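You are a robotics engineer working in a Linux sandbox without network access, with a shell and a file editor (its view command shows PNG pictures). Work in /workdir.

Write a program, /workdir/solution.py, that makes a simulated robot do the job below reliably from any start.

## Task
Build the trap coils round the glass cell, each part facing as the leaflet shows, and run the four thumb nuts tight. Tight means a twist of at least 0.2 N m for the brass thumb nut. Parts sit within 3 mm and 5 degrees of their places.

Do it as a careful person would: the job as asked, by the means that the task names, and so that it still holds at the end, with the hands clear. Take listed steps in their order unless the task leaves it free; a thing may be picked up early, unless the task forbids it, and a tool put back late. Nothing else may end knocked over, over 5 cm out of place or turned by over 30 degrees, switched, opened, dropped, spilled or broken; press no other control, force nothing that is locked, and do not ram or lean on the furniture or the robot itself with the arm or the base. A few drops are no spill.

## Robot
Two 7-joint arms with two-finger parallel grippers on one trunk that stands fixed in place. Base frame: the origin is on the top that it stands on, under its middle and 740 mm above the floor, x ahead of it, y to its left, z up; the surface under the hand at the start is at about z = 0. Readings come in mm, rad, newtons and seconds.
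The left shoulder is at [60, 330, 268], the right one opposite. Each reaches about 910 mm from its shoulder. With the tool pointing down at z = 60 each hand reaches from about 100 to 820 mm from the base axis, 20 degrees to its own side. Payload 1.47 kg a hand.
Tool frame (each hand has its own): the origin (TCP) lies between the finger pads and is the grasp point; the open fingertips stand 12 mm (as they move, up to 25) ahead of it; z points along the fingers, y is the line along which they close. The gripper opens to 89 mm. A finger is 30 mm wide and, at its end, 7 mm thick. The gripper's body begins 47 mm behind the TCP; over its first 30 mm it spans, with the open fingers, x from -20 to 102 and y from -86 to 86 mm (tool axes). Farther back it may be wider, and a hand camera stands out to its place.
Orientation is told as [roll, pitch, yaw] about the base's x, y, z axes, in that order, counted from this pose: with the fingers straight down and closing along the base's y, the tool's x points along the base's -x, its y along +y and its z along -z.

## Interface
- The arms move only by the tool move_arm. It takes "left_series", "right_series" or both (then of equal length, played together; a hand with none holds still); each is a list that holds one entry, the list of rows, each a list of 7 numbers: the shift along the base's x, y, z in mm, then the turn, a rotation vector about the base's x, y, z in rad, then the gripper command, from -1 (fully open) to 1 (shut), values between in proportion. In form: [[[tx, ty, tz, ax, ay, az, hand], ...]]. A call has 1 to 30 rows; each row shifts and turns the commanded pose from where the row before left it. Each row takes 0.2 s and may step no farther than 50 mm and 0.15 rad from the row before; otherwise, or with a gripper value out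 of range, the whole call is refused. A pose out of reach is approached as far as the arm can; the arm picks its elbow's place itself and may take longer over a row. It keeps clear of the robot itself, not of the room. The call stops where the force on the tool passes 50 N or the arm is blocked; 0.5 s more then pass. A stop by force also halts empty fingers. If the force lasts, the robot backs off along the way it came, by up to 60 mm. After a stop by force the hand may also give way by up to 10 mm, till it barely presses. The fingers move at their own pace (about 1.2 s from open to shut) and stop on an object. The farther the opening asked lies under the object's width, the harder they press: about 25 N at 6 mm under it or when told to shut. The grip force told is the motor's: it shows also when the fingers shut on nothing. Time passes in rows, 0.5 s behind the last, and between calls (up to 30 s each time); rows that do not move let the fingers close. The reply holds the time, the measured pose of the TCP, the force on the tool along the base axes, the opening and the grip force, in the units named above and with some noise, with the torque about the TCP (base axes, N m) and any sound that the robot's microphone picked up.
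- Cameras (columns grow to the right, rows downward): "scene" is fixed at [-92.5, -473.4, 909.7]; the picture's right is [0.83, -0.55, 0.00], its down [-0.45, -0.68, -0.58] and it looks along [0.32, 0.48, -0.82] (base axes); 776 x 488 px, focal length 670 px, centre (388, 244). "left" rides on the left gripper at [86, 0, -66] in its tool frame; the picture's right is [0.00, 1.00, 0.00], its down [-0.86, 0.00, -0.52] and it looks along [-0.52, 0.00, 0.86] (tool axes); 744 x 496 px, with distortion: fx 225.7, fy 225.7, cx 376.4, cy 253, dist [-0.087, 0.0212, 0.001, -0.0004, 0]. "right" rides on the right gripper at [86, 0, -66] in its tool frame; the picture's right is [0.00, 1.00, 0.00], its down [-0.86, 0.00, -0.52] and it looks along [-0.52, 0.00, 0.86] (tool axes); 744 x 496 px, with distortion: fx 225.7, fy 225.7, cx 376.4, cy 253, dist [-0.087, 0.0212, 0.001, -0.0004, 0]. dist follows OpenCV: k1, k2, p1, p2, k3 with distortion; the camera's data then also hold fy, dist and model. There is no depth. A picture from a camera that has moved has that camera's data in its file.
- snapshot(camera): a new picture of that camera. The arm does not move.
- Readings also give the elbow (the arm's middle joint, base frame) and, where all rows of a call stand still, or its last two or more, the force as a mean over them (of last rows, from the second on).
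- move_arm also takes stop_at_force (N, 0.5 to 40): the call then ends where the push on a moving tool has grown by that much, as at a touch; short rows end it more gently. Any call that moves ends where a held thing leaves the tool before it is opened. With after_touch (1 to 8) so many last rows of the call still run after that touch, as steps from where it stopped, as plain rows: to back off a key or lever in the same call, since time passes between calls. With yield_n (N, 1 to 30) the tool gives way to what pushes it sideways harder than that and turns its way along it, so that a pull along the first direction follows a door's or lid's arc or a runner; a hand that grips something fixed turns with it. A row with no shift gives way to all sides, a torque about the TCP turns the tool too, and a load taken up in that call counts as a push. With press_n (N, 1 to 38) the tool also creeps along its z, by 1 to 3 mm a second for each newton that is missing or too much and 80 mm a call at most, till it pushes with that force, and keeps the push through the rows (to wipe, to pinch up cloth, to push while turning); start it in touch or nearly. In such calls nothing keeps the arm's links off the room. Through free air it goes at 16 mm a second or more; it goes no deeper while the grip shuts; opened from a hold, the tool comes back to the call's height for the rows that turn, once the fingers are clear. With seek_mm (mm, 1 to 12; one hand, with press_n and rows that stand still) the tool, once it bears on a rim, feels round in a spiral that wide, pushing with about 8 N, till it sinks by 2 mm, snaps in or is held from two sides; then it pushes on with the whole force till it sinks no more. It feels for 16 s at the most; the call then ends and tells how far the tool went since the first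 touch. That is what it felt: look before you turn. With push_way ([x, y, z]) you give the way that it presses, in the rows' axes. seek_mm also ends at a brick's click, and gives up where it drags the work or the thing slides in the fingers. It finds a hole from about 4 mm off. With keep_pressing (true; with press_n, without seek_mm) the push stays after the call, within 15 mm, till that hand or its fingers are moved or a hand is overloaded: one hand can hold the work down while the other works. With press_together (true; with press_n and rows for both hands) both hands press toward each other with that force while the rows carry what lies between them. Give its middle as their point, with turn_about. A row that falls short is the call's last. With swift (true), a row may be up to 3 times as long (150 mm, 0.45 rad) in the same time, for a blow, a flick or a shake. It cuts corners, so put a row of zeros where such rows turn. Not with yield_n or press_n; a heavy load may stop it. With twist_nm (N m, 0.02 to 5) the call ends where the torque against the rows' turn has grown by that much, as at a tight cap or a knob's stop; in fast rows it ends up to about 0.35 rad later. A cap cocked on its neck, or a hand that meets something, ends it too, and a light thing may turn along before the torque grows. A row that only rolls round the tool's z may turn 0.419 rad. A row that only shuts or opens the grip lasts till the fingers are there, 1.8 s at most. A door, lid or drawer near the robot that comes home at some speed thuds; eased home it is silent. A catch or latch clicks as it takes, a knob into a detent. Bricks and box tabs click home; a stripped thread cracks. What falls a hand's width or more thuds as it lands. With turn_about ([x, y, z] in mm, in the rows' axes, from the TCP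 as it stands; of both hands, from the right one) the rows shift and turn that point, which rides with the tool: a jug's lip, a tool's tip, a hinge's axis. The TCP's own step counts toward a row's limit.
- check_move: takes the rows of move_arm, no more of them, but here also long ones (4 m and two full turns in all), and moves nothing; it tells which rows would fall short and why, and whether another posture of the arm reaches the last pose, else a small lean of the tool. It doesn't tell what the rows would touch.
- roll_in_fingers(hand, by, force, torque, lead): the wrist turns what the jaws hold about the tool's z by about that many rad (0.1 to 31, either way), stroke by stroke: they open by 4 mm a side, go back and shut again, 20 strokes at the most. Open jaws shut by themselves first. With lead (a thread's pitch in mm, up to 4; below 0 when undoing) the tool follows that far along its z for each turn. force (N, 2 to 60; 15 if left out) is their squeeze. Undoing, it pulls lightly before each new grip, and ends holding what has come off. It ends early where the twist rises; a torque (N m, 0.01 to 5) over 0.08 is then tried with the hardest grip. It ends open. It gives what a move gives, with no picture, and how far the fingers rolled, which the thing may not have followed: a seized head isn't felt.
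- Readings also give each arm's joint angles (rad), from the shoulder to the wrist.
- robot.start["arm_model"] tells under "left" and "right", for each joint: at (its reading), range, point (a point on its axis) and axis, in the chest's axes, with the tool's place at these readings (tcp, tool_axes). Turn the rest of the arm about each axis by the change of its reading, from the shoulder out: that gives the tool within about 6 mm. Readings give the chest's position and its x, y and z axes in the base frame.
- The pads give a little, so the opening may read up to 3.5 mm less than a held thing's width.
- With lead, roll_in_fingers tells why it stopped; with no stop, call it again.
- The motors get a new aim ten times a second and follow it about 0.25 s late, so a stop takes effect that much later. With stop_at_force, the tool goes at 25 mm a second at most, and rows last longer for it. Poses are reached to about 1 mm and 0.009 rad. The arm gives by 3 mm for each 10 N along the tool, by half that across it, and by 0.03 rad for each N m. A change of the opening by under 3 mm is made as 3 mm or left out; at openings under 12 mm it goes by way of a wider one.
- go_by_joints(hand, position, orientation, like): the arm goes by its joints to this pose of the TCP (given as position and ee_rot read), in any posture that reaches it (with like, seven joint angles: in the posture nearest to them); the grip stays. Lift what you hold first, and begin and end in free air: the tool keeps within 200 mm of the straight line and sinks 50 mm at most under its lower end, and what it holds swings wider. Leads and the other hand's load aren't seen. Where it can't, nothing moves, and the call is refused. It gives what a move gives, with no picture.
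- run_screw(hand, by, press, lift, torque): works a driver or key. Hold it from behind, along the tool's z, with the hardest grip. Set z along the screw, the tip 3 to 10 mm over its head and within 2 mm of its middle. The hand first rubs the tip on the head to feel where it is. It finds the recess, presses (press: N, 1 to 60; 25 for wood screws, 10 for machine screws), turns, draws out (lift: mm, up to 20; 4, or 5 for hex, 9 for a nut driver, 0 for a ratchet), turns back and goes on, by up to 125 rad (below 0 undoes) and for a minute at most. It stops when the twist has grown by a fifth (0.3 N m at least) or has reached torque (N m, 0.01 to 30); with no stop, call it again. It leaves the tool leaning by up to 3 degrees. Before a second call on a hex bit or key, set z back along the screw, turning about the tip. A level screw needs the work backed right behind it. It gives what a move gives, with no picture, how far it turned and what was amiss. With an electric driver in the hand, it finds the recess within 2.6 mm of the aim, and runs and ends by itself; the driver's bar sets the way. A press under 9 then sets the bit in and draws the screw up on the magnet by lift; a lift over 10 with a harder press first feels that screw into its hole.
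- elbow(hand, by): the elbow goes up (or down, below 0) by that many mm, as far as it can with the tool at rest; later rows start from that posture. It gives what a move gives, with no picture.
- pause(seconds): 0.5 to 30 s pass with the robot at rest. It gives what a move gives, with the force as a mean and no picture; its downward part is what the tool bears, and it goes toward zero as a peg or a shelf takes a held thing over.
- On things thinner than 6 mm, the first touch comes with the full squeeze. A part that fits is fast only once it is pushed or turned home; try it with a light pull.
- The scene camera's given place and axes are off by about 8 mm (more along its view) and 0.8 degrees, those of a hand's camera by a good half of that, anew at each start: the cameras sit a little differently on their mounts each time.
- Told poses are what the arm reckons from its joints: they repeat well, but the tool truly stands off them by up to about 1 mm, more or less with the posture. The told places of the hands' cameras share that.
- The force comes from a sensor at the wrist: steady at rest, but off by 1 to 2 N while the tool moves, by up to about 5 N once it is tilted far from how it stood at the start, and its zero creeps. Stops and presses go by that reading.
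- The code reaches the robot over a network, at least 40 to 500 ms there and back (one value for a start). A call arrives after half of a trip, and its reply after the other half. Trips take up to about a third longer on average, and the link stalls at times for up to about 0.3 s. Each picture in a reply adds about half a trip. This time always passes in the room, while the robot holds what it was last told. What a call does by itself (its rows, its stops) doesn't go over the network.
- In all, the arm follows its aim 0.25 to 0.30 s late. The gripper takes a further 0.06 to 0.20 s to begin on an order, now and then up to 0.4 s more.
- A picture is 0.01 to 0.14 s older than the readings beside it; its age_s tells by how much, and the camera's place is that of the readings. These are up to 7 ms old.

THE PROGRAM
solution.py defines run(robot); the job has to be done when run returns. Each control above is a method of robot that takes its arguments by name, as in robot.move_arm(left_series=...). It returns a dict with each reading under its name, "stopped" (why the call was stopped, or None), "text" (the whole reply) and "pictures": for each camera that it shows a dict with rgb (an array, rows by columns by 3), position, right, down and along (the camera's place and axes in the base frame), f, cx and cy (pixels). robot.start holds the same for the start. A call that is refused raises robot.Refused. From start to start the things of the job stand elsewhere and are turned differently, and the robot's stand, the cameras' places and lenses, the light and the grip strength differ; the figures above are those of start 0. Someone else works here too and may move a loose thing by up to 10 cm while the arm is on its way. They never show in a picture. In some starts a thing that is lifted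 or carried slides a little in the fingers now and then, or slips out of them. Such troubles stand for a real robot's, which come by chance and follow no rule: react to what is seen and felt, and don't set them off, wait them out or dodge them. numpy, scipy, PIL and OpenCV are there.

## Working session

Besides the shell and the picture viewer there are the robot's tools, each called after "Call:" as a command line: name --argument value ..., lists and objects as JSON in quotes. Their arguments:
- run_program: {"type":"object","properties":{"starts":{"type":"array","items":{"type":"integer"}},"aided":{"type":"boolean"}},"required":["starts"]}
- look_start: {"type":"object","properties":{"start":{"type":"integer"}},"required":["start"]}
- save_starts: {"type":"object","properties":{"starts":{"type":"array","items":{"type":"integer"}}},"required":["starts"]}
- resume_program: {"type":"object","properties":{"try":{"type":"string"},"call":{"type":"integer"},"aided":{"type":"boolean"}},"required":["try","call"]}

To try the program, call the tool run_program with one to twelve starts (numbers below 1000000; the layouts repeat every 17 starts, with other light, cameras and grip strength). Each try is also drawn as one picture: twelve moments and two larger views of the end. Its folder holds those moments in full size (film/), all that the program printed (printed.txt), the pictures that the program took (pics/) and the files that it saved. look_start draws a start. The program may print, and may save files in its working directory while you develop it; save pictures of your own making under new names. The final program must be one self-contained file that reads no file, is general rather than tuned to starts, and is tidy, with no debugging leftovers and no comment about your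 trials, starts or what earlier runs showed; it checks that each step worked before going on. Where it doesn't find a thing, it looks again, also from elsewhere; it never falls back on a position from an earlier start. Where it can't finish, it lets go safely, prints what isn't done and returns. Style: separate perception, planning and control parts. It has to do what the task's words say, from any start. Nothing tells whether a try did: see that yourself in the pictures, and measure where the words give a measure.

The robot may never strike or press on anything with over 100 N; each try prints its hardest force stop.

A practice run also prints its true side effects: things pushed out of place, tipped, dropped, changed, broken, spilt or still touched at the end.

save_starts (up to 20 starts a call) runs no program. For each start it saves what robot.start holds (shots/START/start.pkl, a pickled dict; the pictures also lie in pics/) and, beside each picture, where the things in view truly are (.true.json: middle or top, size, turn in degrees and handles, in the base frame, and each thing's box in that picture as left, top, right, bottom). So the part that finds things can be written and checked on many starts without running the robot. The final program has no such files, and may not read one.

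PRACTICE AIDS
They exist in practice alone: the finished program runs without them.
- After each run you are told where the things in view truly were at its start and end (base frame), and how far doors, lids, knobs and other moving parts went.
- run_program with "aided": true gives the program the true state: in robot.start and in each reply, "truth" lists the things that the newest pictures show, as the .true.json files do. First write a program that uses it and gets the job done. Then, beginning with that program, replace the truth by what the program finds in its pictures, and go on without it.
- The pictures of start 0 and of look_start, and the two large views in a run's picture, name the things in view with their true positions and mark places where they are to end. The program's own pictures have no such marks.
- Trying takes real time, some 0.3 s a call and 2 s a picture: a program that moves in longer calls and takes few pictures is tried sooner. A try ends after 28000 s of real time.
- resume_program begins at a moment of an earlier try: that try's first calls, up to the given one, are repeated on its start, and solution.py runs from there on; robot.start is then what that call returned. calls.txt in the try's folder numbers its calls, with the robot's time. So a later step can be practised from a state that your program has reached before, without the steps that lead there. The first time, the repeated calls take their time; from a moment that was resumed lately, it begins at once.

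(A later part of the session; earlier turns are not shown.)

Call:
run_program --starts '[21,17,30]'

```text
start 21: the program ran to its end; ended at 1487 s after 888 calls; force stops 0; side effects: none; picture: runs/014_start21/film.png
truly, at the start (base frame, mm): coil stand middle [385.0, 97.0, 57.0], turned -90.0 degrees; copper cooling plate middle [228.0, 279.0, 4.0], turned 11.0 degrees; red coil middle [276.0, -92.0, 10.0], turned -75.0 degrees; glass vacuum cell middle [248.0, 458.0, 22.0], turned 83.0 degrees; blue coil middle [430.0, -77.0, 10.0], turned -134.0 degrees; copper cooling plate middle [405.0, 345.0, 4.0], turned -92.0 degrees; black spacer middle [399.0, -294.0, 37.0], turned -158.0 degrees; black spacer middle [184.0, -172.0, 29.0], turned -98.0 degrees; black spacer middle [250.0, -334.0, 29.0], turned -23.0 degrees; black spacer middle [448.0, -351.0, 29.0], turned 1.0 degrees; brass thumb nut middle [185.0, 74.0, 8.0], turned -90.0 degrees; brass thumb nut middle [415.0, -225.0, 16.0], turned -13.0 degrees; brass thumb nut middle [238.0, -203.0, 8.0], turned -78.0 degrees; peg board middle [390.0, -243.0, 12.0], turned -94.0 degrees; coil leaflet middle [619.0, 90.0, 133.0], turned -90.0 degrees
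truly, at the end (base frame, mm): coil stand middle [385.0, 97.0, 57.0], turned -90.0 degrees; copper cooling plate middle [363.0, 103.0, 101.0], turned -90.0 degrees; red coil middle [364.0, 93.0, 39.0], turned -89.0 degrees; glass vacuum cell middle [403.0, 97.0, 70.0], turned -90.0 degrees; blue coil middle [364.0, 92.0, 87.0], turned -90.0 degrees; copper cooling plate middle [364.0, 103.0, 25.0], turned -89.0 degrees; black spacer middle [323.0, 137.0, 63.0], turned -38.0 degrees; black spacer middle [404.0, 136.0, 63.0], turned -112.0 degrees; black spacer middle [404.0, 58.0, 63.0], turned 67.0 degrees; black spacer middle [324.0, 57.0, 63.0], turned 62.0 degrees; brass thumb nut middle [403.0, 137.0, 112.0], turned -81.0 degrees; brass thumb nut middle [323.0, 136.0, 112.0], turned -46.0 degrees; brass thumb nut middle [324.0, 56.0, 112.0], turned -76.0 degrees; splitter cube middle [239.0, -832.0, 45.0], turned -90.0 degrees; mirror mount middle [171.0, -832.0, 49.0], turned -90.0 degrees; peg board middle [390.0, -243.0, 12.0], turned -94.0 degrees
306 Spacer: it sticks on its way down.
469 Spacer: the fingers came down on something.
525 Spacer: it sticks on its way down.
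534 Spacer: it slipped out of the fingers.
602 Blue coil: it slipped out of the fingers.
1379 Thumb nut: there is no way to take it.
1379 Thumb nut: there is no way to take it.
1379 Thumb nut: there is no way to take it.
1379 Thumb nut: there is no way to take it.
1379 Thumb nut: there is no way to take it.
1379 Thumb nut: there is no way to take it.
1379 Thumb nut: there is no way to take it.
1379 Thumb nut: there is no way to take it.
1379 Not finished, since all attempts with a thumb nut failed. Still to be done: thumb nut.

start 17: the program ran to its end; ended at 1629 s after 630 calls; force stops 0; side effects: none; picture: runs/014_start17/film.png
truly, at the start (base frame, mm): coil stand middle [380.0, 109.0, 57.0], turned -9.0 degrees; copper cooling plate middle [80.0, 182.0, 4.0], turned 101.0 degrees; red coil middle [269.0, -69.0, 10.0], turned -95.0 degrees; glass vacuum cell middle [218.0, 98.0, 22.0], turned 24.0 degrees; blue coil middle [401.0, -70.0, 10.0], turned 3.0 degrees; copper cooling plate middle [363.0, 339.0, 4.0], turned 67.0 degrees; black spacer middle [103.0, -45.0, 29.0], turned 155.0 degrees; black spacer middle [397.0, -159.0, 29.0], turned -152.0 degrees; black spacer middle [400.0, -335.0, 7.0], turned 179.0 degrees; black spacer middle [305.0, -331.0, 29.0], turned -25.0 degrees; brass thumb nut middle [134.0, -88.0, 8.0], turned 5.0 degrees; brass thumb nut middle [290.0, -164.0, 8.0], turned 22.0 degrees; brass thumb nut middle [235.0, -305.0, 11.0], turned -122.0 degrees; brass thumb nut middle [374.0, -233.0, 16.0], turned -155.0 degrees; coil leaflet middle [605.0, 113.0, 133.0], turned -88.0 degrees; peg board middle [340.0, -245.0, 12.0], turned -90.0 degrees
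truly, at the end (base frame, mm): coil stand middle [380.0, 109.0, 57.0], turned -9.0 degrees; copper cooling plate middle [371.0, 89.0, 101.0], turned -9.0 degrees; red coil middle [382.0, 87.0, 39.0], turned -9.0 degrees; glass vacuum cell middle [384.0, 126.0, 70.0], turned -9.0 degrees; blue coil middle [382.0, 88.0, 87.0], turned -9.0 degrees; copper cooling plate middle [371.0, 89.0, 25.0], turned -9.0 degrees; black spacer middle [332.0, 55.0, 63.0], turned -168.0 degrees; black spacer middle [345.0, 134.0, 63.0], turned 169.0 degrees; black spacer middle [423.0, 122.0, 63.0], turned 58.0 degrees; black spacer middle [410.0, 43.0, 63.0], turned -48.0 degrees; brass thumb nut middle [410.0, 42.0, 112.0], turned -43.0 degrees; brass thumb nut middle [331.0, 55.0, 112.0], turned 39.0 degrees; brass thumb nut middle [423.0, 121.0, 112.0], turned -157.0 degrees; brass thumb nut middle [344.0, 134.0, 112.0], turned -175.0 degrees; splitter cube middle [239.0, -832.0, 45.0], turned -90.0 degrees; mirror mount middle [171.0, -832.0, 49.0], turned -90.0 degrees
151 Copper plate: it sticks on its way down.
336 Spacer: things are no longer where they were.
579 Copper plate: it slipped out of the fingers.
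646 Copper plate: it sticks on its way down.
1624 The trap coils are built and the four thumb nuts are tight.

start 30: the program crashed; ended at 430 s after 251 calls; force stops 0; side effects: none; picture: runs/014_start30/film.png
truly, at the start (base frame, mm): coil stand middle [413.0, 90.0, 57.0], turned 166.0 degrees; copper cooling plate middle [219.0, 198.0, 4.0], turned -20.0 degrees; red coil middle [275.0, -89.0, 10.0], turned -90.0 degrees; glass vacuum cell middle [393.0, 408.0, 22.0], turned 44.0 degrees; blue coil middle [419.0, -108.0, 10.0], turned -19.0 degrees; copper cooling plate middle [370.0, 279.0, 4.0], turned 173.0 degrees; black spacer middle [204.0, -252.0, 29.0], turned 29.0 degrees; black spacer middle [252.0, -313.0, 37.0], turned 24.0 degrees; black spacer middle [487.0, -293.0, 7.0], turned 85.0 degrees; black spacer middle [331.0, -239.0, 37.0], turned -27.0 degrees; brass thumb nut middle [187.0, 51.0, 8.0], turned 113.0 degrees; brass thumb nut middle [87.0, -9.0, 8.0], turned -117.0 degrees; brass thumb nut middle [321.0, -277.0, 16.0], turned 99.0 degrees; brass thumb nut middle [270.0, -243.0, 16.0], turned -137.0 degrees; coil leaflet middle [619.0, 90.0, 133.0], turned -90.0 degrees; peg board middle [352.0, -281.0, 12.0], turned -89.0 degrees
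truly, at the end (base frame, mm): coil stand middle [413.0, 90.0, 57.0], turned 166.0 degrees; copper cooling plate middle [219.0, 198.0, 4.0], turned -20.0 degrees; red coil middle [275.0, -89.0, 10.0], turned -90.0 degrees; glass vacuum cell middle [393.0, 408.0, 22.0], turned 44.0 degrees; blue coil middle [419.0, -108.0, 10.0], turned -19.0 degrees; copper cooling plate middle [424.0, 109.0, 25.0], turned 166.0 degrees; black spacer middle [204.0, -252.0, 29.0], turned 29.0 degrees; black spacer middle [252.0, -313.0, 37.0], turned 24.0 degrees; black spacer middle [487.0, -293.0, 7.0], turned 85.0 degrees; black spacer middle [331.0, -239.0, 37.0], turned -27.0 degrees; brass thumb nut middle [187.0, 51.0, 8.0], turned 113.0 degrees; brass thumb nut middle [87.0, -9.0, 8.0], turned -117.0 degrees; brass thumb nut middle [321.0, -277.0, 16.0], turned 99.0 degrees; brass thumb nut middle [270.0, -243.0, 16.0], turned -137.0 degrees; splitter cube middle [239.0, -832.0, 45.0], turned -90.0 degrees; peg board middle [352.0, -281.0, 12.0], turned -89.0 degrees
169 Copper plate: it sticks on its way down.
239 Red coil: things are no longer where they were.
264 Red coil: things are no longer where they were.
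289 Red coil: things are no longer where they were.
315 Red coil: things are no longer where they were.
340 Red coil: things are no longer where they were.
366 Red coil: things are no longer where they were.
392 Red coil: things are no longer where they were.
423 Red coil: the fingers came down on something.
423 Not finished, since all attempts with a red coil failed. Still to be done: red coil, glass cell, spacer, spacer, spacer, spacer, blue coil, copper plate, thumb nut, thumb nut, thumb nut, thumb nut.
Traceback (most recent call last):
  File "solution.py", line 1796, in run
    _run(_Robot(robot))
    ~~~~^^^^^^^^^^^^^^^
  File "solution.py", line 1730, in run
    builder.stand_back()
    ~~~~~~~~~~~~~~~~~~^^
  File "solution.py", line 1719, in stand_back
    self.place.park(hand)
    ~~~~~~~~~~~~~~~^^^^^^
  File "solution.py", line 1364, in park
    raise Setback(f"the {hand.name} hand can't be parked")
<run_path>.Setback: the left hand can't be parked
```

```bash
cd /workdir && cat runs/014_start30/log.txt | cut -c1-260
```

```text
   11.1 c5   view 0 l p[400.  150.2 299.9] F[ 0.3 -0.1  0.2] w88.7 tw0.48
   16.0 c8   view 1 l p[299.8 110.  300.2] F[-0.1  0.2  0.1] w88.7 tw2.12
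   20.2 c11   view 2 l p[279.9 149.1 300.3] F[0.1 0.1 0.3] w88.7 tw3.40
   25.1 c14   view 3 l p[329.8 479.2 300.5] F[0.2 0.1 0.3] w88.7 tw2.99
   28.8 c17   view 4 l p[330.  479.3 300.2] F[0.1 0.  0.3] w88.7 tw4.07
   33.1 c20   view 5 l p[420.2 449.8 299.8] F[0.  0.2 0.3] w88.7 tw5.47
   45.6 c24   view 6 r p[ 400.2 -150.2  300.4] F[ 0.2 -0.2  0.2] w88.7 tw5.66
   50.5 c27   view 7 r p[ 300.2 -110.1  299.8] F[-0.2 -0.2  0.2] w88.7 tw3.96
   54.8 c30   view 8 r p[ 280.3 -150.   300.3] F[0.  0.  0.1] w88.7 tw2.60
   59.7 c33   view 9 r p[ 329.8 -480.   300.1] F[0.1 0.1 0.2] w88.7 tw3.06
   63.4 c36   view 10 r p[ 330.1 -480.4  300.1] F[ 0.1 -0.1  0.2] w88.7 tw1.98
   67.6 c39   view 11 r p[ 419.3 -449.7  300. ] F[ 0.  -0.3 -0.1] w88.7 tw0.63
   67.6 c39 SEARCH [0, 1, 2, 3, 4, 5, 6, 7, 8, 9, 10, 11] leaflet [527.  92. 132.] t0 | peg board [ 352. -279.   12.] t0 | stand [419. 111.  57.] t0 | copper plate [365. 280.   4.] t0 | copper plate [226. 197.   4.] t0 | red coil [276. -83.  10.] t0 | blue coi
   85.3 c42   view 12 r p[418.9 110.7 170.8] F[0.  0.1 0. ] w88.7 tw0.60
   89.6 c45   view 13 r p[419.  110.2 171.1] F[-0.1 -0.1  0.2] w88.7 tw2.08
   93.7 c48   view 14 r p[418.7 111.2 170.9] F[-0.2  0.   0.1] w88.7 tw3.44
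   98.1 c51   view 15 r p[419.  110.8 171.2] F[-0.1  0.1  0.1] w88.7 tw4.93
   98.1 c51 GAUGE right [ 2.17  0.05 -4.2 ] [-0.   10.42 -2.73] shift [0. 0. 0.] offset [-0.14  1.25  0.  ] stand [417.7  112.02   0.  ] 166.31104405411563
  112.1 c55   view 16 l p[417.5 111.2 170.2] F[0.1 0.2 0.4] w88.7 tw0.78
  116.4 c58   view 17 l p[417.9 111.3 169.9] F[0.1 0.  0.6] w88.7 tw2.36
  120.5 c61   view 18 l p[417.9 111.5 170.2] F[ 0.2 -0.2  0.4] w88.7 tw3.85
  124.8 c64   view 19 l p[417.2 111.1 170.1] F[0.1 0.2 0.3] w88.7 tw5.43
  124.8 c64 GAUGE left [ 1.31  3.13 -2.33] [-10.2    7.97  -3.04] shift [-1.19  1.65  0.  ] offset [-0.42  1.53  0.  ] stand [417.7  112.02   0.  ] 166.31104405411563
  124.8 c65 MOVE copper plate [365.21 280.32   4.  ] arm 1 seat lean 0 0 twist 3.1 3.4 D234
  133.9 c67   lower 99.6 l p[368.48 306.13  99.5 ] F[0.2 0.  0.6] w41.2 tw3.06
  134.9 c69   view 20 l p[368.48 306.23  99.7 ] F[0.2 0.2 0.7] w41.2 tw3.06
  134.9 c69   review copper plate [-1.72  0.76] q0.77 | glass cell [0. 0.] q0.35
  139.6 c71   settle 2 miss 0.30 l p[367.08 307.73  35.8 ] F[0.1 0.  0.6] w41.2 tw3.07
  141.0 c72   lower 29.2 l p[367.38 307.93  29.8 ] F[-0.1  0.2  0.4] w41.2 tw3.08
  142.1 c73   lower 26.2 l p[366.88 307.93  26.6 ] F[0.1 0.1 0.6] w41.2 tw3.08
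  143.4 c74   grip 0.0 l p[366.58 307.73  26.7 ] F[0.  0.  1.2] w30.4 tw3.08
  148.4 c78   view 21 l p[423.78 137.93 162.1 ] F[-0.1  0.4 -3.5] w30.4 tw3.35
  148.4 c78   refit copper plate q0.72 d[-0.19 -0.33 -0.78] r[ 0.37 -0.39  2.  ]
  148.4 c78   refit stand q0.84 d[0.02 0.   0.  ] r[ 0.   0.  -0.5]
  148.4 c78 INSERT copper plate seated [423.79 138.    46.91] entry 139.3
  157.0 c85   settle 7 miss 0.56 l p[423.98 138.13 142.4 ] F[-0.2  0.3 -3.6] w30.4 tw3.37
  158.9 c86   lower 133.3 l p[423.38 137.73 133.4 ] F[ 0.   0.4 -3.6] w30.4 tw3.38
  163.0 c87   lower 50.9 l p[423.48 138.33  52.4 ] F[-0.1  0.1 -3.7] w30.4 tw3.45
  164.8 c89   lower 50.9 l p[423.18 138.23  52.8 ] F[-0.1 -0.2 -3.3] w30.4 tw3.45
  166.7 c91   lower 50.9 l p[423.68 137.83  52.4 ] F[ 0.2  0.3 -3.5] w30.4 tw3.45
  168.5 c93   lower 50.9 l p[423.58 138.13  52.7 ] F[ 0.   0.2 -3.5] w30.4 tw3.45
  169.3 c94 PRINT Copper plate: it sticks on its way down.
  174.3 c98   view 22 l p[329.38 341.03 162.6 ] F[-0.2  0.6 -3.3] w30.4 tw3.09
  174.3 c98   refit copper plate q0.64 d[ 0.03 -0.12  0.32] r[ 0.06 -0.16  0.43]
  181.4 c100   lower 34.2 l p[329.38 340.63  34.8 ] F[-0.2  0.2 -3.2] w30.4 tw3.09
  183.8 c101   reply move_arm stopped in row 8 (left hand): the force on the tool changed by as much as was asked; the commanded pose now lies on the row's line, as far along as the tool got {'stopped in row 8 (left hand)': "the force on the tool changed by as
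  183.8 c101   lower 22.2 l p[329.88 340.83  26.5 ] F[ 0.   0.7 -2.1] w30.4 tw3.09 STOP
  185.1 c102   grip 41.0 l p[329.98 340.73  26.5 ] F[-0.2  0.4  0.8] w41.2 tw3.09
  187.2 c104 MOVE copper plate [330.07 314.19   4.  ] arm 1 seat lean 0 0 twist 3.1 3.4 D194
  191.5 c106   lower 99.6 l p[330.48 341.13  99.3 ] F[-0.2  0.3  0.5] w41.2 tw3.09
  192.4 c108   view 23 l p[330.48 341.13  99.4 ] F[-0.2  0.2  0.7] w41.2 tw3.09
  192.4 c108   review copper plate [0. 0.] q0.44 | glass cell [0. 0.] q0.30 | copper plate [0.46 0.23] q0.76
  199.3 c112   settle 4 miss 0.26 l p[330.28 341.43  35.9 ] F[ 0.1 -0.2  0.6] w41.2 tw3.10
  200.5 c113   lower 29.2 l p[330.38 341.23  29.8 ] F[0.1 0.3 0.9] w41.2 tw3.10
  201.6 c114   lower 26.2 l p[330.28 341.23  26.2 ] F[0.  0.1 0.9] w41.2 tw3.10
  203.3 c115   grip 0.0 l p[330.18 341.23  26.3 ] F[-1.3  0.1  1. ] w30.4 tw3.10
  208.4 c119   view 24 l p[423.58 137.93 161.3 ] F[-0.2  0.4 -3.5] w30.4 tw3.36
  208.4 c119   refit copper plate q0.73 d[ 0.   -0.55 -0.57] r[ 0.3  -0.41 -3.37]
  208.4 c119   refit stand q0.84 d[-0.01 -0.    0.  ] r[ 0.    0.   -0.11]
  208.4 c119 INSERT copper plate seated [423.65 137.69  46.72] entry 139.1
  217.0 c126   settle 7 miss 0.31 l p[423.38 137.53 142.8 ] F[ 0.4  0.1 -3.4] w30.4 tw3.37
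  218.9 c127   lower 133.1 l p[423.28 137.63 133.5 ] F[ 0.2  0.  -3.3] w30.4 tw3.38
  223.0 c128   lower 50.7 l p[423.38 137.73  51.9 ] F[ 0.1  0.1 -3.3] w30.4 tw3.46
  224.8 c130   lower 50.7 l p[423.18 138.13  51.5 ] F[ 0.   0.  -3.5] w30.4 tw3.46
  226.7 c131   reply move_arm stopped in row 4 (left hand): the force on the tool changed by as much as was asked; the commanded pose now lies on the row's line, as far along as the tool got {'stopped in row 4 (left hand)': "the force on the tool changed by as
  226.7 c131   lower 44.7 l p[423.78 137.73  47.4 ] F[ 0.   0.3 -3.4] w30.4 tw3.46 STOP
  227.7 c132   grip 41.0 l p[423.88 137.73  47.5 ] F[-0.1 -0.2  0.6] w41.2 tw3.46
  231.5 c136   view 25 l p[423.28 137.03 183.6 ] F[-0.2  0.1  0.5] w41.2 tw3.35
  231.5 c136   refit copper plate q0.64 d[-0.16 -0.72  0.23] r[ 0.    0.   -0.83]
  231.5 c137 MOVE red coil [275.53 -83.23   9.5 ] arm 1 seat lean 0 0 twist 4.2 1.9 D366
  237.9 c139   lower 99.6 l p[275.18 -56.27  99.7 ] F[-0.3  0.4  0.7] w41.2 tw4.28
  238.9 c141   view 26 l p[275.28 -56.47 100.1 ] F[0.1 0.4 0.8] w41.2 tw4.28
  238.9 c141   review red coil [-1.07  0.11] q0.86 | blue coil LOST q0.36 | thumb nut [0. 0.] q0.35
  238.9 c141 PRINT Red coil: things are no longer where they were.
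  244.0 c145   view 27 l p[434.68 -58.47 219.9 ] F[0.1 0.4 0.6] w88.7 tw5.20
  248.9 c148   view 28 l p[ 438.58 -135.37  220.  ] F[0.1 0.2 0.6] w88.7 tw3.33
  253.8 c151   view 29 l p[ 366.58 -115.37  219.9 ] F[0.1 0.3 0.7] w88.7 tw1.55
  253.8 c151 SEARCH [27, 28, 29] blue coil [ 415. -104.   10.] t0 MISSING []
  253.8 c152 MOVE red coil [274.46 -83.12   9.5 ] arm 1 seat lean 0 0 twist 4.2 1.9 D366
  262.9 c154   lower 99.6 l p[273.48 -56.27 100.5 ] F[-0.2  0.4  0.5] w41.5 tw4.37
  263.8 c156   view 30 l p[273.88 -56.47 100.7 ] F[-0.1  0.3  0.5] w41.5 tw4.37
  263.8 c156   review red coil [-0.1  -0.01] q0.85 | thumb nut [0. 0.] q0.31 | blue coil LOST q0.41
  263.8 c156 PRINT Red coil: things are no longer where they were.
  269.1 c160   view 31 l p[434.28 -57.77 220.8 ] F[0.  0.2 0.5] w88.3 tw5.27
  274.2 c163   view 32 l p[ 438.08 -134.97  220.4 ] F[-0.1  0.1  0.5] w88.3 tw3.45
  279.1 c166   view 33 l p[ 366.18 -114.77  220.2 ] F[0.  0.1 0.4] w88.3 tw1.72
  279.1 c166 SEARCH [31, 32, 33] blue coil [ 415. -104.   10.] t0 MISSING []
  279.1 c167 MOVE red coil [274.36 -83.13   9.5 ] arm 1 seat lean 0 0 twist 4.2 1.9 D366
  288.4 c169   lower 99.6 l p[273.68 -56.77 100.9 ] F[0.2 0.3 0.6] w40.9 tw4.43
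  289.4 c171   view 34 l p[273.78 -56.67 101.  ] F[0.1 0.4 0.5] w40.9 tw4.43
  289.4 c171   review red coil [ 0.04 -0.12] q0.86 | thumb nut [0. 0.] q0.37 | blue coil LOST q0.45
  289.4 c171 PRINT Red coil: things are no longer where they were.
  294.5 c175   view 35 l p[434.08 -58.07 221.3 ] F[0.1 0.2 0.7] w88.7 tw5.32
  299.6 c178   view 36 l p[ 437.88 -135.67  221.6 ] F[0.1 0.3 0.4] w88.7 tw3.49
  304.5 c181   view 37 l p[ 366.48 -114.87  221.5 ] F[0.  0.4 0.6] w88.7 tw1.76
  304.5 c181 SEARCH [35, 36, 37] blue coil [ 415. -104.    9.] t0 MISSING []
  304.5 c182 MOVE red coil [274.41 -83.24   9.5 ] arm 1 seat lean 0 0 twist 4.2 1.9 D366
  313.9 c184   lower 99.6 l p[274.18 -56.37 100.9 ] F[0.1 0.2 0.5] w40.9 tw4.52
  314.8 c186   view 38 l p[274.38 -56.37 101.2 ] F[0.  0.1 0.6] w40.9 tw4.52
  314.8 c186   review red coil [0.05 0.14] q0.84 | thumb nut [0. 0.] q0.35 | blue coil LOST q0.44
  314.8 c186 PRINT Red coil: things are no longer where they were.
  319.9 c190   view 39 l p[434.28 -58.27 221.8 ] F[0.2 0.2 0.6] w88.7 tw5.34
  325.1 c193   view 40 l p[ 437.88 -135.37  222.  ] F[0.3 0.1 0.5] w88.7 tw3.51
  330.0 c196   view 41 l p[ 366.58 -114.57  221.3 ] F[ 0.2 -0.1  0.9] w88.7 tw1.77
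  330.0 c196 SEARCH [39, 40, 41] blue coil [ 415. -104.   10.] t0 MISSING []
  330.0 c197 MOVE red coil [274.46 -83.1    9.5 ] arm 1 seat lean 0 0 twist 4.2 1.9 D366
  339.4 c199   lower 99.6 l p[273.88 -55.97 102.1 ] F[0.1 0.  0.6] w41.2 tw4.56
  340.3 c201   view 42 l p[273.98 -55.97 102.2 ] F[0.2 0.1 0.7] w41.2 tw4.56
  340.3 c201   review red coil [-0.03 -0.25] q0.85 | thumb nut [0. 0.] q0.31 | blue coil LOST q0.34
  340.3 c201 PRINT Red coil: things are no longer where they were.
  345.5 c205   view 43 l p[434.18 -58.37 221.7 ] F[-0.1  0.3  0.6] w88.7 tw5.36
  350.6 c208   view 44 l p[ 438.68 -135.87  222.2 ] F[0.3 0.3 0.7] w88.7 tw3.52
  355.5 c211   view 45 l p[ 366.28 -115.17  222.3 ] F[0.4 0.3 0.8] w88.7 tw1.80
  355.5 c211 SEARCH [43, 44, 45] blue coil [ 415. -104.   10.] t0 MISSING []
  355.5 c212 MOVE red coil [274.42 -83.36   9.5 ] arm 1 seat lean 0 0 twist 4.2 1.9 D366
  364.9 c214   lower 99.6 l p[273.78 -56.47 102.9 ] F[0.2 0.  0.5] w40.9 tw4.59
  365.8 c216   view 46 l p[273.88 -56.47 103.  ] F[0.3 0.1 0.8] w40.9 tw4.59
  365.8 c216   review red coil [ 0.09 -0.02] q0.86 | thumb nut [0. 0.] q0.32 | blue coil LOST q0.31
  365.8 c216 PRINT Red coil: things are no longer where they were.
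  370.9 c220   view 47 l p[434.48 -57.47 222.9 ] F[0.2 0.2 0.7] w88.7 tw5.37
  376.0 c223   view 48 l p[ 437.48 -135.57  222.8 ] F[0.3 0.1 0.8] w88.7 tw3.53
  381.2 c226   view 49 l p[ 366.38 -114.67  222.9 ] F[0.3 0.  0.9] w88.7 tw1.79
  381.2 c226 SEARCH [47, 48, 49] blue coil [ 416. -104.   10.] t0 MISSING []
  381.2 c227 MOVE red coil [274.51 -83.38   9.5 ] arm 1 seat lean 0 0 twist 4.2 1.9 D366
  390.6 c229   lower 99.6 l p[274.28 -56.37 103.6 ] F[ 0.3 -0.2  1.1] w41.2 tw4.60
  391.5 c231   view 50 l p[274.18 -56.17 103.5 ] F[ 0.2 -0.1  1. ] w41.2 tw4.61
  391.5 c231   review red coil [0.23 0.12] q0.84 | thumb nut [0. 0.] q0.42 | blue coil LOST q0.41
  391.5 c231 PRINT Red coil: things are no longer where they were.
  396.7 c235   view 51 l p[434.78 -57.27 223.4 ] F[0.4 0.3 0.9] w88.7 tw5.37
  402.0 c238   view 52 l p[ 438.58 -134.97  223.9 ] F[0.7 0.3 1. ] w88.7 tw3.54
  406.9 c241   view 53 l p[ 366.68 -114.27  223.6 ] F[0.4 0.3 0.9] w88.7 tw1.80
  406.9 c241 SEARCH [51, 52, 53] blue coil [ 416. -104.   10.] t0 MISSING []
  406.9 c242 MOVE red coil [274.74 -83.26   9.5 ] arm 1 seat lean 0 0 twist 4.2 1.9 D366
  416.2 c244   lower 99.6 l p[274.58 -55.67 104.2 ] F[0.1 0.2 1.1] w40.9 tw4.61
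  417.1 c246   view 54 l p[274.78 -55.37 104.1 ] F[0.2 0.2 1.2] w40.9 tw4.61
  417.1 c246   review red coil [-0.51  0.12] q0.84 | thumb nut [0. 0.] q0.28 | blue coil [0. 0.] q0.44
  420.4 c247   settle 1 miss 0.29 l p[274.28 -55.97  51.3 ] F[0.3 0.5 1. ] w40.9 tw4.72
  421.9 c248   lower 30.1 l p[274.18 -55.67  34.9 ] F[0.6 0.3 1.3] w40.9 tw4.75
  423.2 c249   lower 27.1 l p[274.38 -55.77  31.6 ] F[0.3 0.2 1.5] w40.9 tw4.75
  423.2 c249 PRINT Red coil: the fingers came down on something.
  423.2 c249 PRINT Not finished, since all attempts with a red coil failed. Still to be done: red coil, glass cell, spacer, spacer, spacer, spacer, blue coil, copper plate, thumb nut, thumb nut, thumb nut, thumb nut.
```

View /workdir/runs/014_start17/film.png

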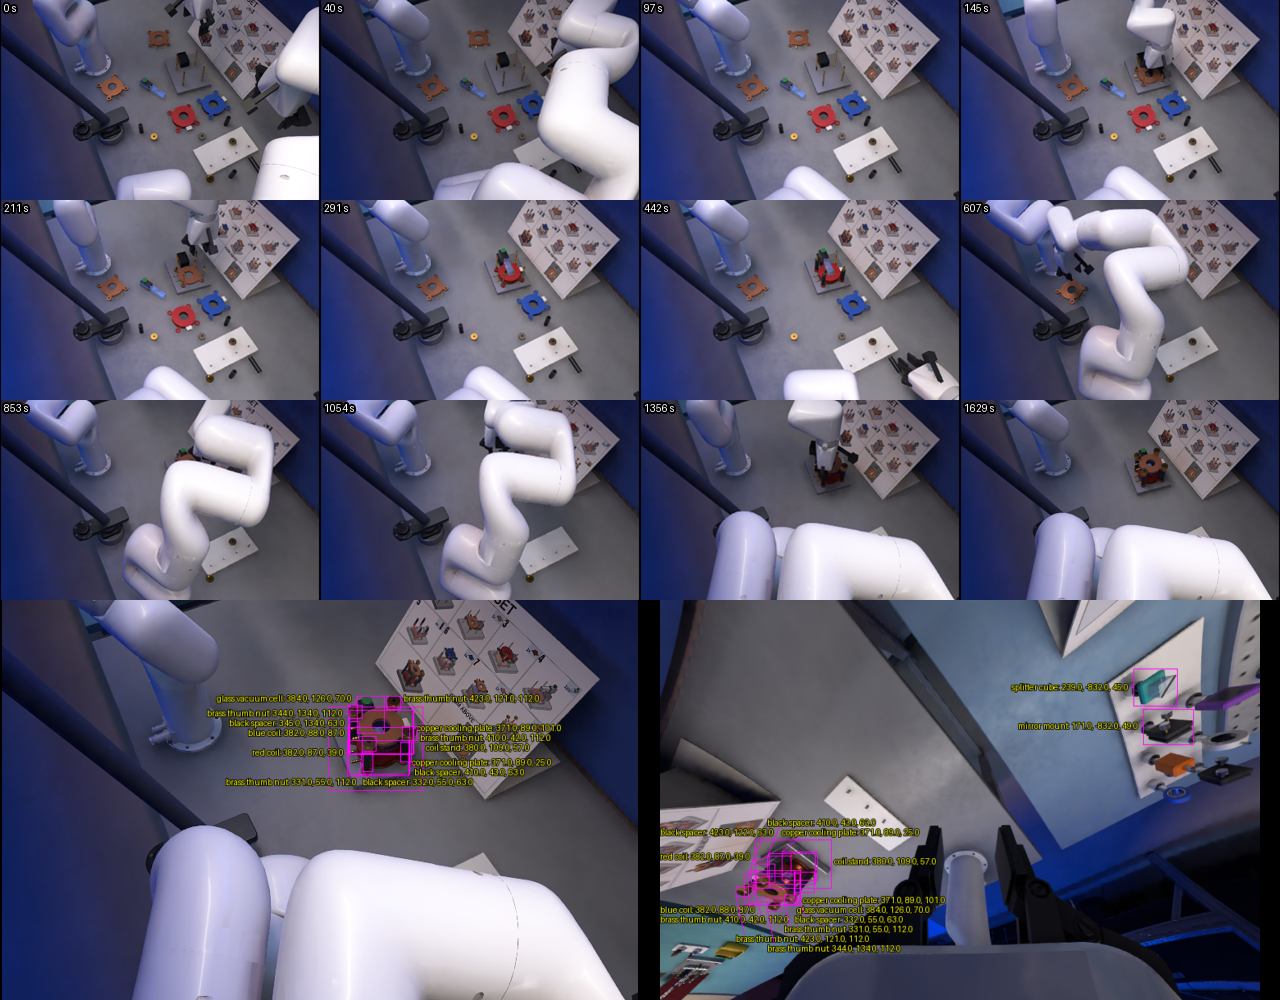

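```bash
cd /workdir && sed -i 's/  reply move_arm stopped in row \([0-9]*\) ([a-z]* hand): the force on the tool changed.*/ (touch row \1)/' runs/014*/log.txt; grep -v "view\|(touch" runs/014_start21/log.txt | cut -c1-200 | sed -n '4,175p'
```

```text
  122.3 c64 MOVE copper plate [404.73 338.49   4.  ] arm 1 seat lean 0 0 twist 3.2 3.9 D268
  131.7 c66   lower 99.6 l p[403.14 310.79  99.7 ] F[-0.2  0.   0.4] w40.8 tw3.10
  139.6 c72   settle 4 miss 0.26 l p[404.54 312.59  35.5 ] F[-0.2  0.   0.2] w40.8 tw3.15
  140.7 c73   lower 29.2 l p[404.64 311.99  29.8 ] F[-0.4 -0.2  0.2] w40.8 tw3.17
  141.8 c74   lower 26.2 l p[404.44 311.99  26.1 ] F[-0.1  0.1  0.1] w40.8 tw3.17
  143.2 c75   grip 0.0 l p[404.64 312.09  26.3 ] F[0.5 0.2 0.1] w33.9 tw3.17
  148.9 c79   refit copper plate q0.74 d[0.02 0.11 3.31] r[-41.84   0.5  -11.25]
  148.9 c79   refit stand q0.76 d[-0.12  0.02 -0.  ] r[0.   0.   1.55]
  148.9 c79 INSERT copper plate seated [364.56  68.7   49.46] entry 141.9
  152.0 c81   settle 2 miss 0.27 l p[364.74  68.49 144.7 ] F[-0.4 -0.6 -4.1] w33.6 tw3.81
  153.9 c82   lower 135.9 l p[364.54  68.49 135.4 ] F[ 0.   0.  -4.1] w33.6 tw3.82
  158.0 c83   lower 53.5 l p[364.94  68.29  54.  ] F[ 0.   0.  -3.8] w33.6 tw4.03
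  159.8 c84   lower 47.5 l p[365.24  68.39  50.4 ] F[-0.2  0.1 -4. ] w33.6 tw4.04 STOP
  160.9 c85   grip 41.0 l p[364.74  68.99  50.4 ] F[-0.4  0.   0. ] w41.7 tw4.04
  164.7 c89   refit copper plate q0.76 d[0.53 0.67 0.17] r[0.   0.   2.95]
  164.7 c90 MOVE red coil [275.33 -88.63   9.5 ] arm 1 seat lean 0 0 twist 3.0 2.3 D390
  171.3 c92   lower 99.6 l p[248.14 -95.31  99.2 ] F[-0.3 -0.3 -0.1] w41.7 tw3.18
  176.7 c96   settle 2 miss 0.23 l p[250.04 -94.61  47.  ] F[-0.6  0.1  0.3] w41.7 tw3.27
  178.2 c97   lower 30.1 l p[249.64 -94.71  30.6 ] F[-0.5 -0.2  0.2] w41.7 tw3.32
  179.3 c98   lower 27.1 l p[249.34 -94.51  27.  ] F[-0.2 -0.1  0.3] w41.7 tw3.32
  180.8 c99   grip 0.0 l p[249.64 -94.41  27.2 ] F[-0.2 -0.2  0.1] w30.3 tw3.32
  186.4 c103   refit red coil q0.83 d[-0.11  0.51 -0.44] r[-1.14 -0.12 -0.61]
  186.4 c103   refit stand q0.60 d[ 0.03 -0.    0.  ] r[ 0.    0.   -0.28]
  186.4 c103 INSERT red coil seated [338.44  96.69  55.73] entry 140.1
  195.0 c110   settle 7 miss 0.34 l p[338.34  96.39 143.2 ] F[-0.2  0.  -3.6] w30.3 tw2.12
  196.9 c111   lower 134.1 l p[339.04  96.99 133.8 ] F[-0.2  0.1 -3.6] w30.3 tw2.12
  200.6 c112   lower 59.7 l p[338.24  96.49  59.5 ] F[ 0.   0.  -3.3] w30.3 tw2.24
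  202.3 c113   lower 53.7 l p[338.34  97.49  56.3 ] F[-0.4  0.  -2.2] w30.3 tw2.25 STOP
  203.4 c114   grip 41.0 l p[339.04  96.69  56.5 ] F[-0.5 -0.1 -0.1] w41.1 tw2.26
  207.2 c118   refit red coil q0.71 d[-0.41  0.46  0.13] r[0.   0.   0.79]
  207.2 c119 MOVE glass cell [212.14 461.88  22.  ] arm 1 seat lean 0 0 twist 5.4 3.7 D126
  219.0 c122   lower 99.6 l p[212.04 461.09 101.5 ] F[-0.3  0.   0.3] w41.1 tw5.02
  222.5 c125   settle 1 miss 0.29 l p[213.24 462.69  72.8 ] F[-0.2 -0.2  0.2] w41.1 tw5.14
  225.2 c126   lower 37.6 l p[213.24 462.79  39.4 ] F[-0.3 -0.1  0. ] w41.1 tw5.78
  226.3 c127   lower 34.6 l p[213.14 463.09  35.6 ] F[-0.4 -0.1  0.2] w41.1 tw5.78
  227.6 c128   grip 0.0 l p[213.04 462.89  35.5 ] F[-0.4  0.   0.6] w30.0 tw5.78
  235.8 c132   refit glass cell q0.60 d[ 0.32 -0.15 -1.19] r[ 0.06  0.82 -0.44]
  235.8 c132   refit stand q0.69 d[ 0.02 -0.01  0.  ] r[ 0.    0.   -0.32]
  235.8 c132 INSERT glass cell seated [439.33  96.84  83.31] entry 88.3
  245.7 c138   settle 6 miss 0.18 l p[439.64  96.99  91.5 ] F[-0.3  0.  -2.2] w30.0 tw3.61
  247.4 c139   lower 82.3 l p[440.04  96.49  89.9 ] F[-0.4  0.1 -2.2] w30.0 tw3.61 STOP
  256.1 c147   settle 7 miss 0.34 l p[440.24  96.79  91.7 ] F[-0.3 -0.2 -2.2] w30.0 tw3.63
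  258.6 c148   lower 82.3 l p[440.34  97.09  83.7 ] F[-0.5 -0.2 -2.1] w30.0 tw3.62 STOP
  259.9 c149   grip 42.0 l p[440.44  96.99  83.8 ] F[-0.3 -0.1  0. ] w42.3 tw3.62
  263.2 c153   refit glass cell q0.46 d[-0.02  0.83 -0.14] r[0.   0.   5.76]
  267.6 c155 MOVE spacer [ 448.98 -350.29   28.8 ] arm -1 seat lean 0 0 twist 3.2 3.2 D316
  273.1 c157   lower 99.9 r p[ 449.2  -350.84  101.8 ] F[-0.1 -0.1  0. ] w26.7 tw3.62
  275.7 c160   settle 1 miss 0.17 r p[ 449.2  -350.74   87.4 ] F[-0.3 -0.2  0.2] w26.7 tw3.61
  277.2 c161   lower 65.7 r p[ 449.3  -350.64   67.7 ] F[-0.2 -0.1  0.4] w26.4 tw3.62
  278.3 c162   lower 62.7 r p[ 449.1  -350.64   64.3 ] F[-0.1 -0.1 -0.1] w26.4 tw3.63
  279.8 c163   grip 0.0 r p[ 449.1  -350.64   64.3 ] F[-0.1 -0.1  0. ] w15.9 tw3.63
  286.2 c167   refit spacer q0.90 d[-0.26  0.21 -0.01] r[-0.11  0.32 -0.04]
  286.2 c167   refit stand q0.55 d[ 0.11 -0.02  0.  ] r[ 0.    0.   -0.62]
  286.2 c167 INSERT spacer seated [324.91  56.69  97.99] entry 177.9
  293.7 c173   settle 6 miss 0.23 r p[324.9   56.66 182.1 ] F[-0.2 -0.1 -0.1] w15.9 tw3.70
  295.8 c174   lower 171.9 r p[324.9   57.06 173.2 ] F[ 0.  -0.4 -0.4] w15.9 tw3.70
  299.4 c175   lower 102.0 r p[324.9   56.56 103.  ] F[-0.2  0.1 -0.2] w15.9 tw3.78
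  301.2 c177   lower 102.0 r p[325.1   56.66 103.6 ] F[ 0.  -0.2 -0.4] w15.9 tw3.78
  303.0 c179   lower 102.0 r p[325.3   56.76 103.5 ] F[-0.1 -0.3 -0.3] w15.9 tw3.78
  304.8 c181   lower 102.0 r p[325.2   56.86 103.2 ] F[ 0.   0.  -0.3] w15.9 tw3.78
  305.8 c182 PRINT Spacer: it sticks on its way down.
  310.0 c186   refit spacer q0.86 d[ 0.61 -0.04  0.01] r[ 0.39 -0.42  0.14]
  317.2 c188   lower 72.5 r p[239.3  -30.54  73.4 ] F[-0.1 -0.3 -0.2] w15.9 tw3.82
  319.4 c189   lower 60.5 r p[239.3  -30.54  64.5 ] F[-0.4 -0.4  0.4] w15.9 tw3.83 STOP
  320.8 c190   grip 27.0 r p[239.3  -30.54  64.5 ] F[-0.1 -0.3 -0.2] w26.7 tw3.83
  322.5 c192 MOVE spacer [239.69 -30.05  28.8 ] arm -1 seat lean 0 0 twist 3.2 3.2 D277
  327.3 c194   lower 99.9 r p[240.5  -30.24  99.8 ] F[-0.1 -0.2  0. ] w26.7 tw3.77
  329.9 c197   settle 1 miss 0.15 r p[239.8  -30.14  85.4 ] F[-0.5  0.   0. ] w26.7 tw3.77
  331.4 c198   lower 65.7 r p[240.3  -29.84  66.4 ] F[-0.2 -0.3 -0.1] w26.7 tw3.79
  332.7 c199   lower 62.7 r p[240.3  -29.94  62.8 ] F[-0.2 -0.1 -0.1] w26.7 tw3.80
  334.2 c200   grip 0.0 r p[240.3  -29.94  62.8 ] F[-0.2 -0.2 -0.1] w15.9 tw3.80
  338.8 c204   refit spacer q0.83 d[-0.2  -0.18 -0.01] r[ 0.94  0.21 -0.24]
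  338.8 c204   refit stand q0.60 d[0.05 0.01 0.  ] r[0.   0.   0.02]
  338.8 c204 INSERT spacer seated [325.33  56.93  96.49] entry 176.4
  340.7 c205   settle 1 miss 0.22 r p[325.2   56.76 179.9 ] F[-0.4 -0.2 -0.2] w15.9 tw3.65
  342.7 c206   lower 170.4 r p[325.7   57.06 171.  ] F[-0.3 -0.1 -0.2] w15.9 tw3.65
  346.2 c207   lower 100.5 r p[325.6   56.76 100.6 ] F[ 0.   0.2 -0.3] w15.9 tw3.72
  347.9 c208   lower 94.5 r p[325.7   57.06  96.7 ] F[-0.3 -0.3  0.3] w15.9 tw3.73 STOP
  349.3 c209   grip 27.0 r p[325.7   57.06  96.6 ] F[-0.2 -0.3 -0.2] w26.7 tw3.73
  352.6 c213   refit spacer q0.74 d[-0.33  0.23 -0.  ] r[ 0.  0. -0.]
  358.0 c215 MOVE spacer [ 185.39 -171.83   28.8 ] arm 1 seat lean 0 0 twist 3.2 2.1 D443
  368.0 c217   lower 99.9 l p[ 186.04 -171.41   99.3 ] F[-0.3 -0.4  0.3] w27.6 tw3.10
  371.7 c221   settle 2 miss 0.26 l p[ 184.44 -171.71   84.8 ] F[-0.4 -0.1  0.5] w27.6 tw3.10
  373.2 c222   lower 65.7 l p[ 184.64 -171.91   65.2 ] F[-0.4  0.1  0.2] w27.6 tw3.09
  374.3 c223   lower 62.7 l p[ 184.64 -171.71   62.2 ] F[-0.5 -0.1  0.5] w27.6 tw3.09
  375.6 c224   grip 0.0 l p[ 184.64 -171.61   62.2 ] F[-0.4  0.   0.6] w14.7 tw3.09
  382.9 c229   refit spacer q0.86 d[-0.25  0.17 -0.01] r[ 0.06  0.23 -0.14]
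  382.9 c229   refit stand q0.56 d[ 0.03 -0.06  0.  ] r[0.   0.   0.54]
  382.9 c229 INSERT spacer seated [404.24 136.52  95.89] entry 175.8
  387.1 c232   settle 3 miss 0.28 l p[404.04 136.39 178.8 ] F[-0.5  0.1  0.3] w14.7 tw2.22
  389.0 c233   lower 169.8 l p[404.04 136.59 170.4 ] F[-0.3  0.1  0. ] w14.7 tw2.22
  392.5 c234   lower 99.9 l p[404.34 136.79 100.3 ] F[-0.4 -0.1  0.1] w14.7 tw2.14
  394.4 c235   lower 93.9 l p[404.64 136.79  96.1 ] F[-0.5  0.2  0.6] w14.7 tw2.13 STOP
  395.7 c236   grip 27.0 l p[404.64 136.79  96.  ] F[-0.4 -0.1  0.5] w27.3 tw2.13
  399.0 c240   refit spacer q0.62 d[0.31 0.56 0.01] r[0. 0. 0.]
  403.5 c242 MOVE spacer [ 400.12 -293.33   36.8 ] arm -1 seat lean 0 0 twist 3.0 4.2 D271
  409.4 c244   lower 99.9 r p[ 400.6  -293.24  101.4 ] F[-0.1  0.1 -0.3] w26.7 tw3.53
  412.9 c248   settle 2 miss 0.15 r p[ 400.2  -293.84   95.  ] F[ 0.  -0.1  0.2] w26.7 tw3.53
  414.4 c249   lower 73.7 r p[ 399.9  -293.94   75.7 ] F[-0.1 -0.2 -0.1] w26.7 tw3.53
  415.5 c250   lower 70.7 r p[ 400.   -294.14   71.7 ] F[-0.1  0.1  0. ] w26.7 tw3.53
  416.8 c251   grip 0.0 r p[ 399.9  -294.04   71.6 ] F[-0.2  0.2  0. ] w14.7 tw3.53
  423.6 c255   refit spacer q0.72 d[-0.02  0.05  0.  ] r[ 0.06 -0.06  0.04]
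  423.6 c255   refit stand q0.38 d[-0. -0.  0.] r[0. 0. 0.]
  423.6 c255 INSERT spacer seated [324.76 136.1   97.3 ] entry 177.2
  428.9 c259   settle 4 miss 0.11 r p[324.8  136.66 181.9 ] F[ 0.  -0.1  0.1] w14.7 tw4.50
  431.0 c260   lower 171.2 r p[324.7  136.76 172.8 ] F[-0.1 -0.4 -0.1] w14.7 tw4.50
  434.5 c261   lower 101.3 r p[325.   136.76 102.4 ] F[ 0.   0.  -0.3] w14.7 tw4.57
  436.3 c263   lower 101.3 r p[324.8  136.66 102.5 ] F[ 0.1 -0.2  0. ] w14.7 tw4.57
  438.1 c265   lower 101.3 r p[324.7  136.66 102.6 ] F[ 0.1  0.  -0.4] w14.7 tw4.57
  440.0 c267   lower 101.3 r p[324.9  136.56 102.3 ] F[-0.3 -0.1 -0.4] w14.7 tw4.57
  441.5 c268   lower 95.3 r p[324.9  136.56  98.  ] F[-0.6 -0.5  2.5] w14.7 tw4.57
  442.8 c269   grip 27.0 r p[324.9  136.66  96.9 ] F[-0.1  0.2  0. ] w27.3 tw4.57
  446.1 c273   refit spacer q0.78 d[-0.1  -0.3  -0.01] r[0. 0. 0.]
  446.1 c274 CHECK ["row 10 (row 10: the arm would meet the robot's body; short by 21.0 mm and 0.0 rad; another posture of the arm reaches the last pose)"]
  446.1 c275 CHECK ["row 10 (row 10: the arm would meet the robot's body; short by 24.0 mm and 0.0 rad; another posture of the arm reaches the last pose)"]
  453.0 c277 CHECK ['row 14 (row 14: the arm would meet the other arm; short by 20.0 mm and 0.0 rad; another posture of the arm reaches the last pose)']
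  454.3 c279 MOVE spacer [ 251.05 -333.46   28.8 ] arm -1 seat lean 0 0 twist 3.4 3.4 D119
  460.6 c281   lower 99.9 r p[ 247.7  -334.34  101.7 ] F[-0.2 -0.2 -0.1] w27.3 tw3.76
  466.1 c286   settle 3 miss 0.24 r p[ 246.8  -335.04   87.7 ] F[-0.2 -0.1  0.1] w27.3 tw3.10
  467.6 c287   lower 65.7 r p[ 246.9  -334.74   68.1 ] F[-0.1 -0.2  0.3] w27.3 tw2.91
  468.8 c288   lower 62.7 r p[ 246.6  -334.84   64.9 ] F[0.  0.2 0.5] w27.3 tw2.89
  468.8 c288 PRINT Spacer: the fingers came down on something.
  485.6 c298 SEARCH [42, 43, 44] spacer [ 251. -333.   29.] t0 MISSING []
  485.6 c299 MOVE spacer [ 250.89 -333.34   28.8 ] arm -1 seat lean 0 0 twist 3.2 3.6 D122
  494.2 c301   lower 99.9 r p[ 251.4  -333.34  101.5 ] F[-0.1 -0.1 -0.1] w27.3 tw2.72
  496.8 c304   settle 1 miss 0.34 r p[ 250.6  -333.34   87.3 ] F[ 0.4 -0.1  0. ] w27.3 tw2.72
  498.3 c305   lower 65.7 r p[ 250.1  -333.34   67.4 ] F[0.1 0.1 0. ] w27.3 tw2.72
  499.6 c306   lower 62.7 r p[ 250.6  -333.44   64.2 ] F[-0.2  0.   0. ] w27.3 tw2.72
  501.1 c307   grip 0.0 r p[ 250.7  -333.44   64.3 ] F[-0.2 -0.1  0.3] w14.7 tw2.72
  507.7 c311   refit spacer q0.88 d[-0.12  0.2  -0.  ] r[-0.2   0.06  0.13]
  507.7 c311   refit stand q0.68 d[0.02 0.02 0.  ] r[0.   0.   0.09]
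  507.7 c311 INSERT spacer seated [404.99  57.12  98.  ] entry 177.9
  513.0 c315   settle 4 miss 0.23 r p[404.7   57.16 183.1 ] F[-0.2  0.   0. ] w14.7 tw3.71
  515.1 c316   lower 171.9 r p[405.    57.36 172.9 ] F[-0.2 -0.1 -0.4] w14.7 tw3.72
  518.6 c317   lower 102.0 r p[404.6   57.06 103.5 ] F[ 0.3 -0.4 -0.3] w14.7 tw3.78
  520.4 c319   lower 102.0 r p[404.6   57.26 103.  ] F[-0.2  0.  -0.1] w14.7 tw3.78
  522.2 c321   lower 102.0 r p[405.    57.26 103.4 ] F[ 0.   0.  -0.3] w14.7 tw3.78
  524.0 c323   lower 102.0 r p[404.9   57.06 104.  ] F[-0.2  0.  -0.3] w14.7 tw3.78
  525.0 c324 PRINT Spacer: it sticks on its way down.
  529.4 c328   refit spacer q0.89 d[-0.18  0.02 -0.01] r[ 0.2   0.3  -0.21]
  534.0 c330   reply move_arm stopped in row 15 (right hand): the held thing left the tool; the commanded pose is now the measured one {'stopped in row 15 (right hand)': 'the held thing left the tool;
  534.0 c330   lower 72.5 r p[285.4  -59.34 131.7 ] F[-0.1  0.   0. ] w0.0 tw3.15 STOP
  534.0 c330 PRINT Spacer: it slipped out of the fingers.
  549.8 c340 SEARCH [48, 49, 50] spacer [284. -60.  29.] t0 MISSING []
  549.8 c341 MOVE spacer [283.92 -59.82  28.8 ] arm -1 seat lean 0 0 twist 3.0 3.6 D278
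  557.4 c343   lower 99.9 r p[283.4  -59.84  99.5 ] F[ 0.3 -0.1  0. ] w27.3 tw2.91
  560.0 c346   settle 1 miss 0.33 r p[284.1  -60.14  85.1 ] F[0.  0.1 0.2] w27.3 tw2.93
  561.6 c347   lower 65.7 r p[284.6  -60.24  65.5 ] F[-0.3 -0.1 -0.1] w27.3 tw2.97
  562.9 c348   lower 62.7 r p[284.5  -59.94  63.1 ] F[0.1 0.1 0.1] w27.3 tw2.98
  564.4 c349   grip 0.0 r p[284.4  -60.14  62.9 ] F[0.  0.2 0.2] w15.9 tw2.98
  569.3 c353   refit spacer q0.88 d[-0.96 -0.2  -0.01] r[ 0.65  0.17 -0.02]
  569.3 c353   refit stand q0.69 d[0.04 0.01 0.  ] r[ 0.    0.   -0.11]
  569.3 c353 INSERT spacer seated [405.42  57.58  96.59] entry 176.5
  573.4 c356   settle 3 miss 0.29 r p[405.4   57.16 179.5 ] F[-0.3 -0.4 -0.1] w15.6 tw3.74
  575.5 c357   lower 170.5 r p[405.7   57.26 170.5 ] F[ 0.1 -0.1 -0.1] w15.6 tw3.75
  579.1 c358   lower 100.6 r p[405.5   57.66 100.1 ] F[-0.1 -0.4 -0.2] w15.6 tw3.82
  581.0 c359   lower 94.6 r p[405.6   57.56  96.8 ] F[ 0.  -0.3  0.3] w15.6 tw3.83 STOP
  582.3 c360   grip 27.0 r p[405.6   57.66  96.8 ] F[ 0.  -0.1 -0.1] w26.7 tw3.83
  585.6 c364   refit spacer q0.63 d[-0.69  0.42 -0.02] r[ 0.  0. -0.]
  585.6 c365 MOVE blue coil [433.72 -74.23   9.5 ] arm -1 seat lean 0 0 twist 3.3 3.7 D372
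  590.9 c367   lower 99.6 r p[414.5  -55.54  99.7 ] F[ 0.  -0.1 -0.2] w40.8 tw3.41
  596.2 c371   settle 2 miss 0.34 r p[415.5  -55.44  47.  ] F[-0.1  0.   0.1] w40.8 tw3.53
  597.7 c372   lower 30.1 r p[415.4  -55.24  30.2 ] F[-0.2 -0.1  0. ] w40.8 tw3.57
  598.8 c373   lower 27.1 r p[415.4  -55.24  27.5 ] F[ 0.   0.2 -0.1] w40.8 tw3.57
  600.3 c374   grip 0.0 r p[415.4  -55.24  27.5 ] F[-1.2 -0.4  1.2] w30.3 tw3.57
  601.8 c375   reply move_arm stopped in row 5 (right hand): the held thing left the tool; the commanded pose is now the measured one {'stopped in row 5 (right hand)': 'the held thing left the tool; t
  601.8 c375 PRINT Blue coil: it slipped out of the fingers.
  617.5 c385 SEARCH [55, 56, 57] blue coil [438. -62.   9.] t0 MISSING []
  623.3 c387 MOVE blue coil [437.8  -62.06   9.5 ] arm 1 seat lean 0 0 twist 3.2 3.7 D466
  631.6 c389   lower 99.6 l p[454.74 -41.71  98.6 ] F[-0.2 -0.1  0.3] w41.1 tw3.13
  635.8 c392   settle 1 miss 0.23 l p[454.94 -41.31  46.1 ] F[-0.1 -0.1  0.2] w41.1 tw3.09
  637.3 c393   lower 30.1 l p[454.84 -41.11  28.9 ] F[-0.1 -0.1  0.2] w41.1 tw3.09
```

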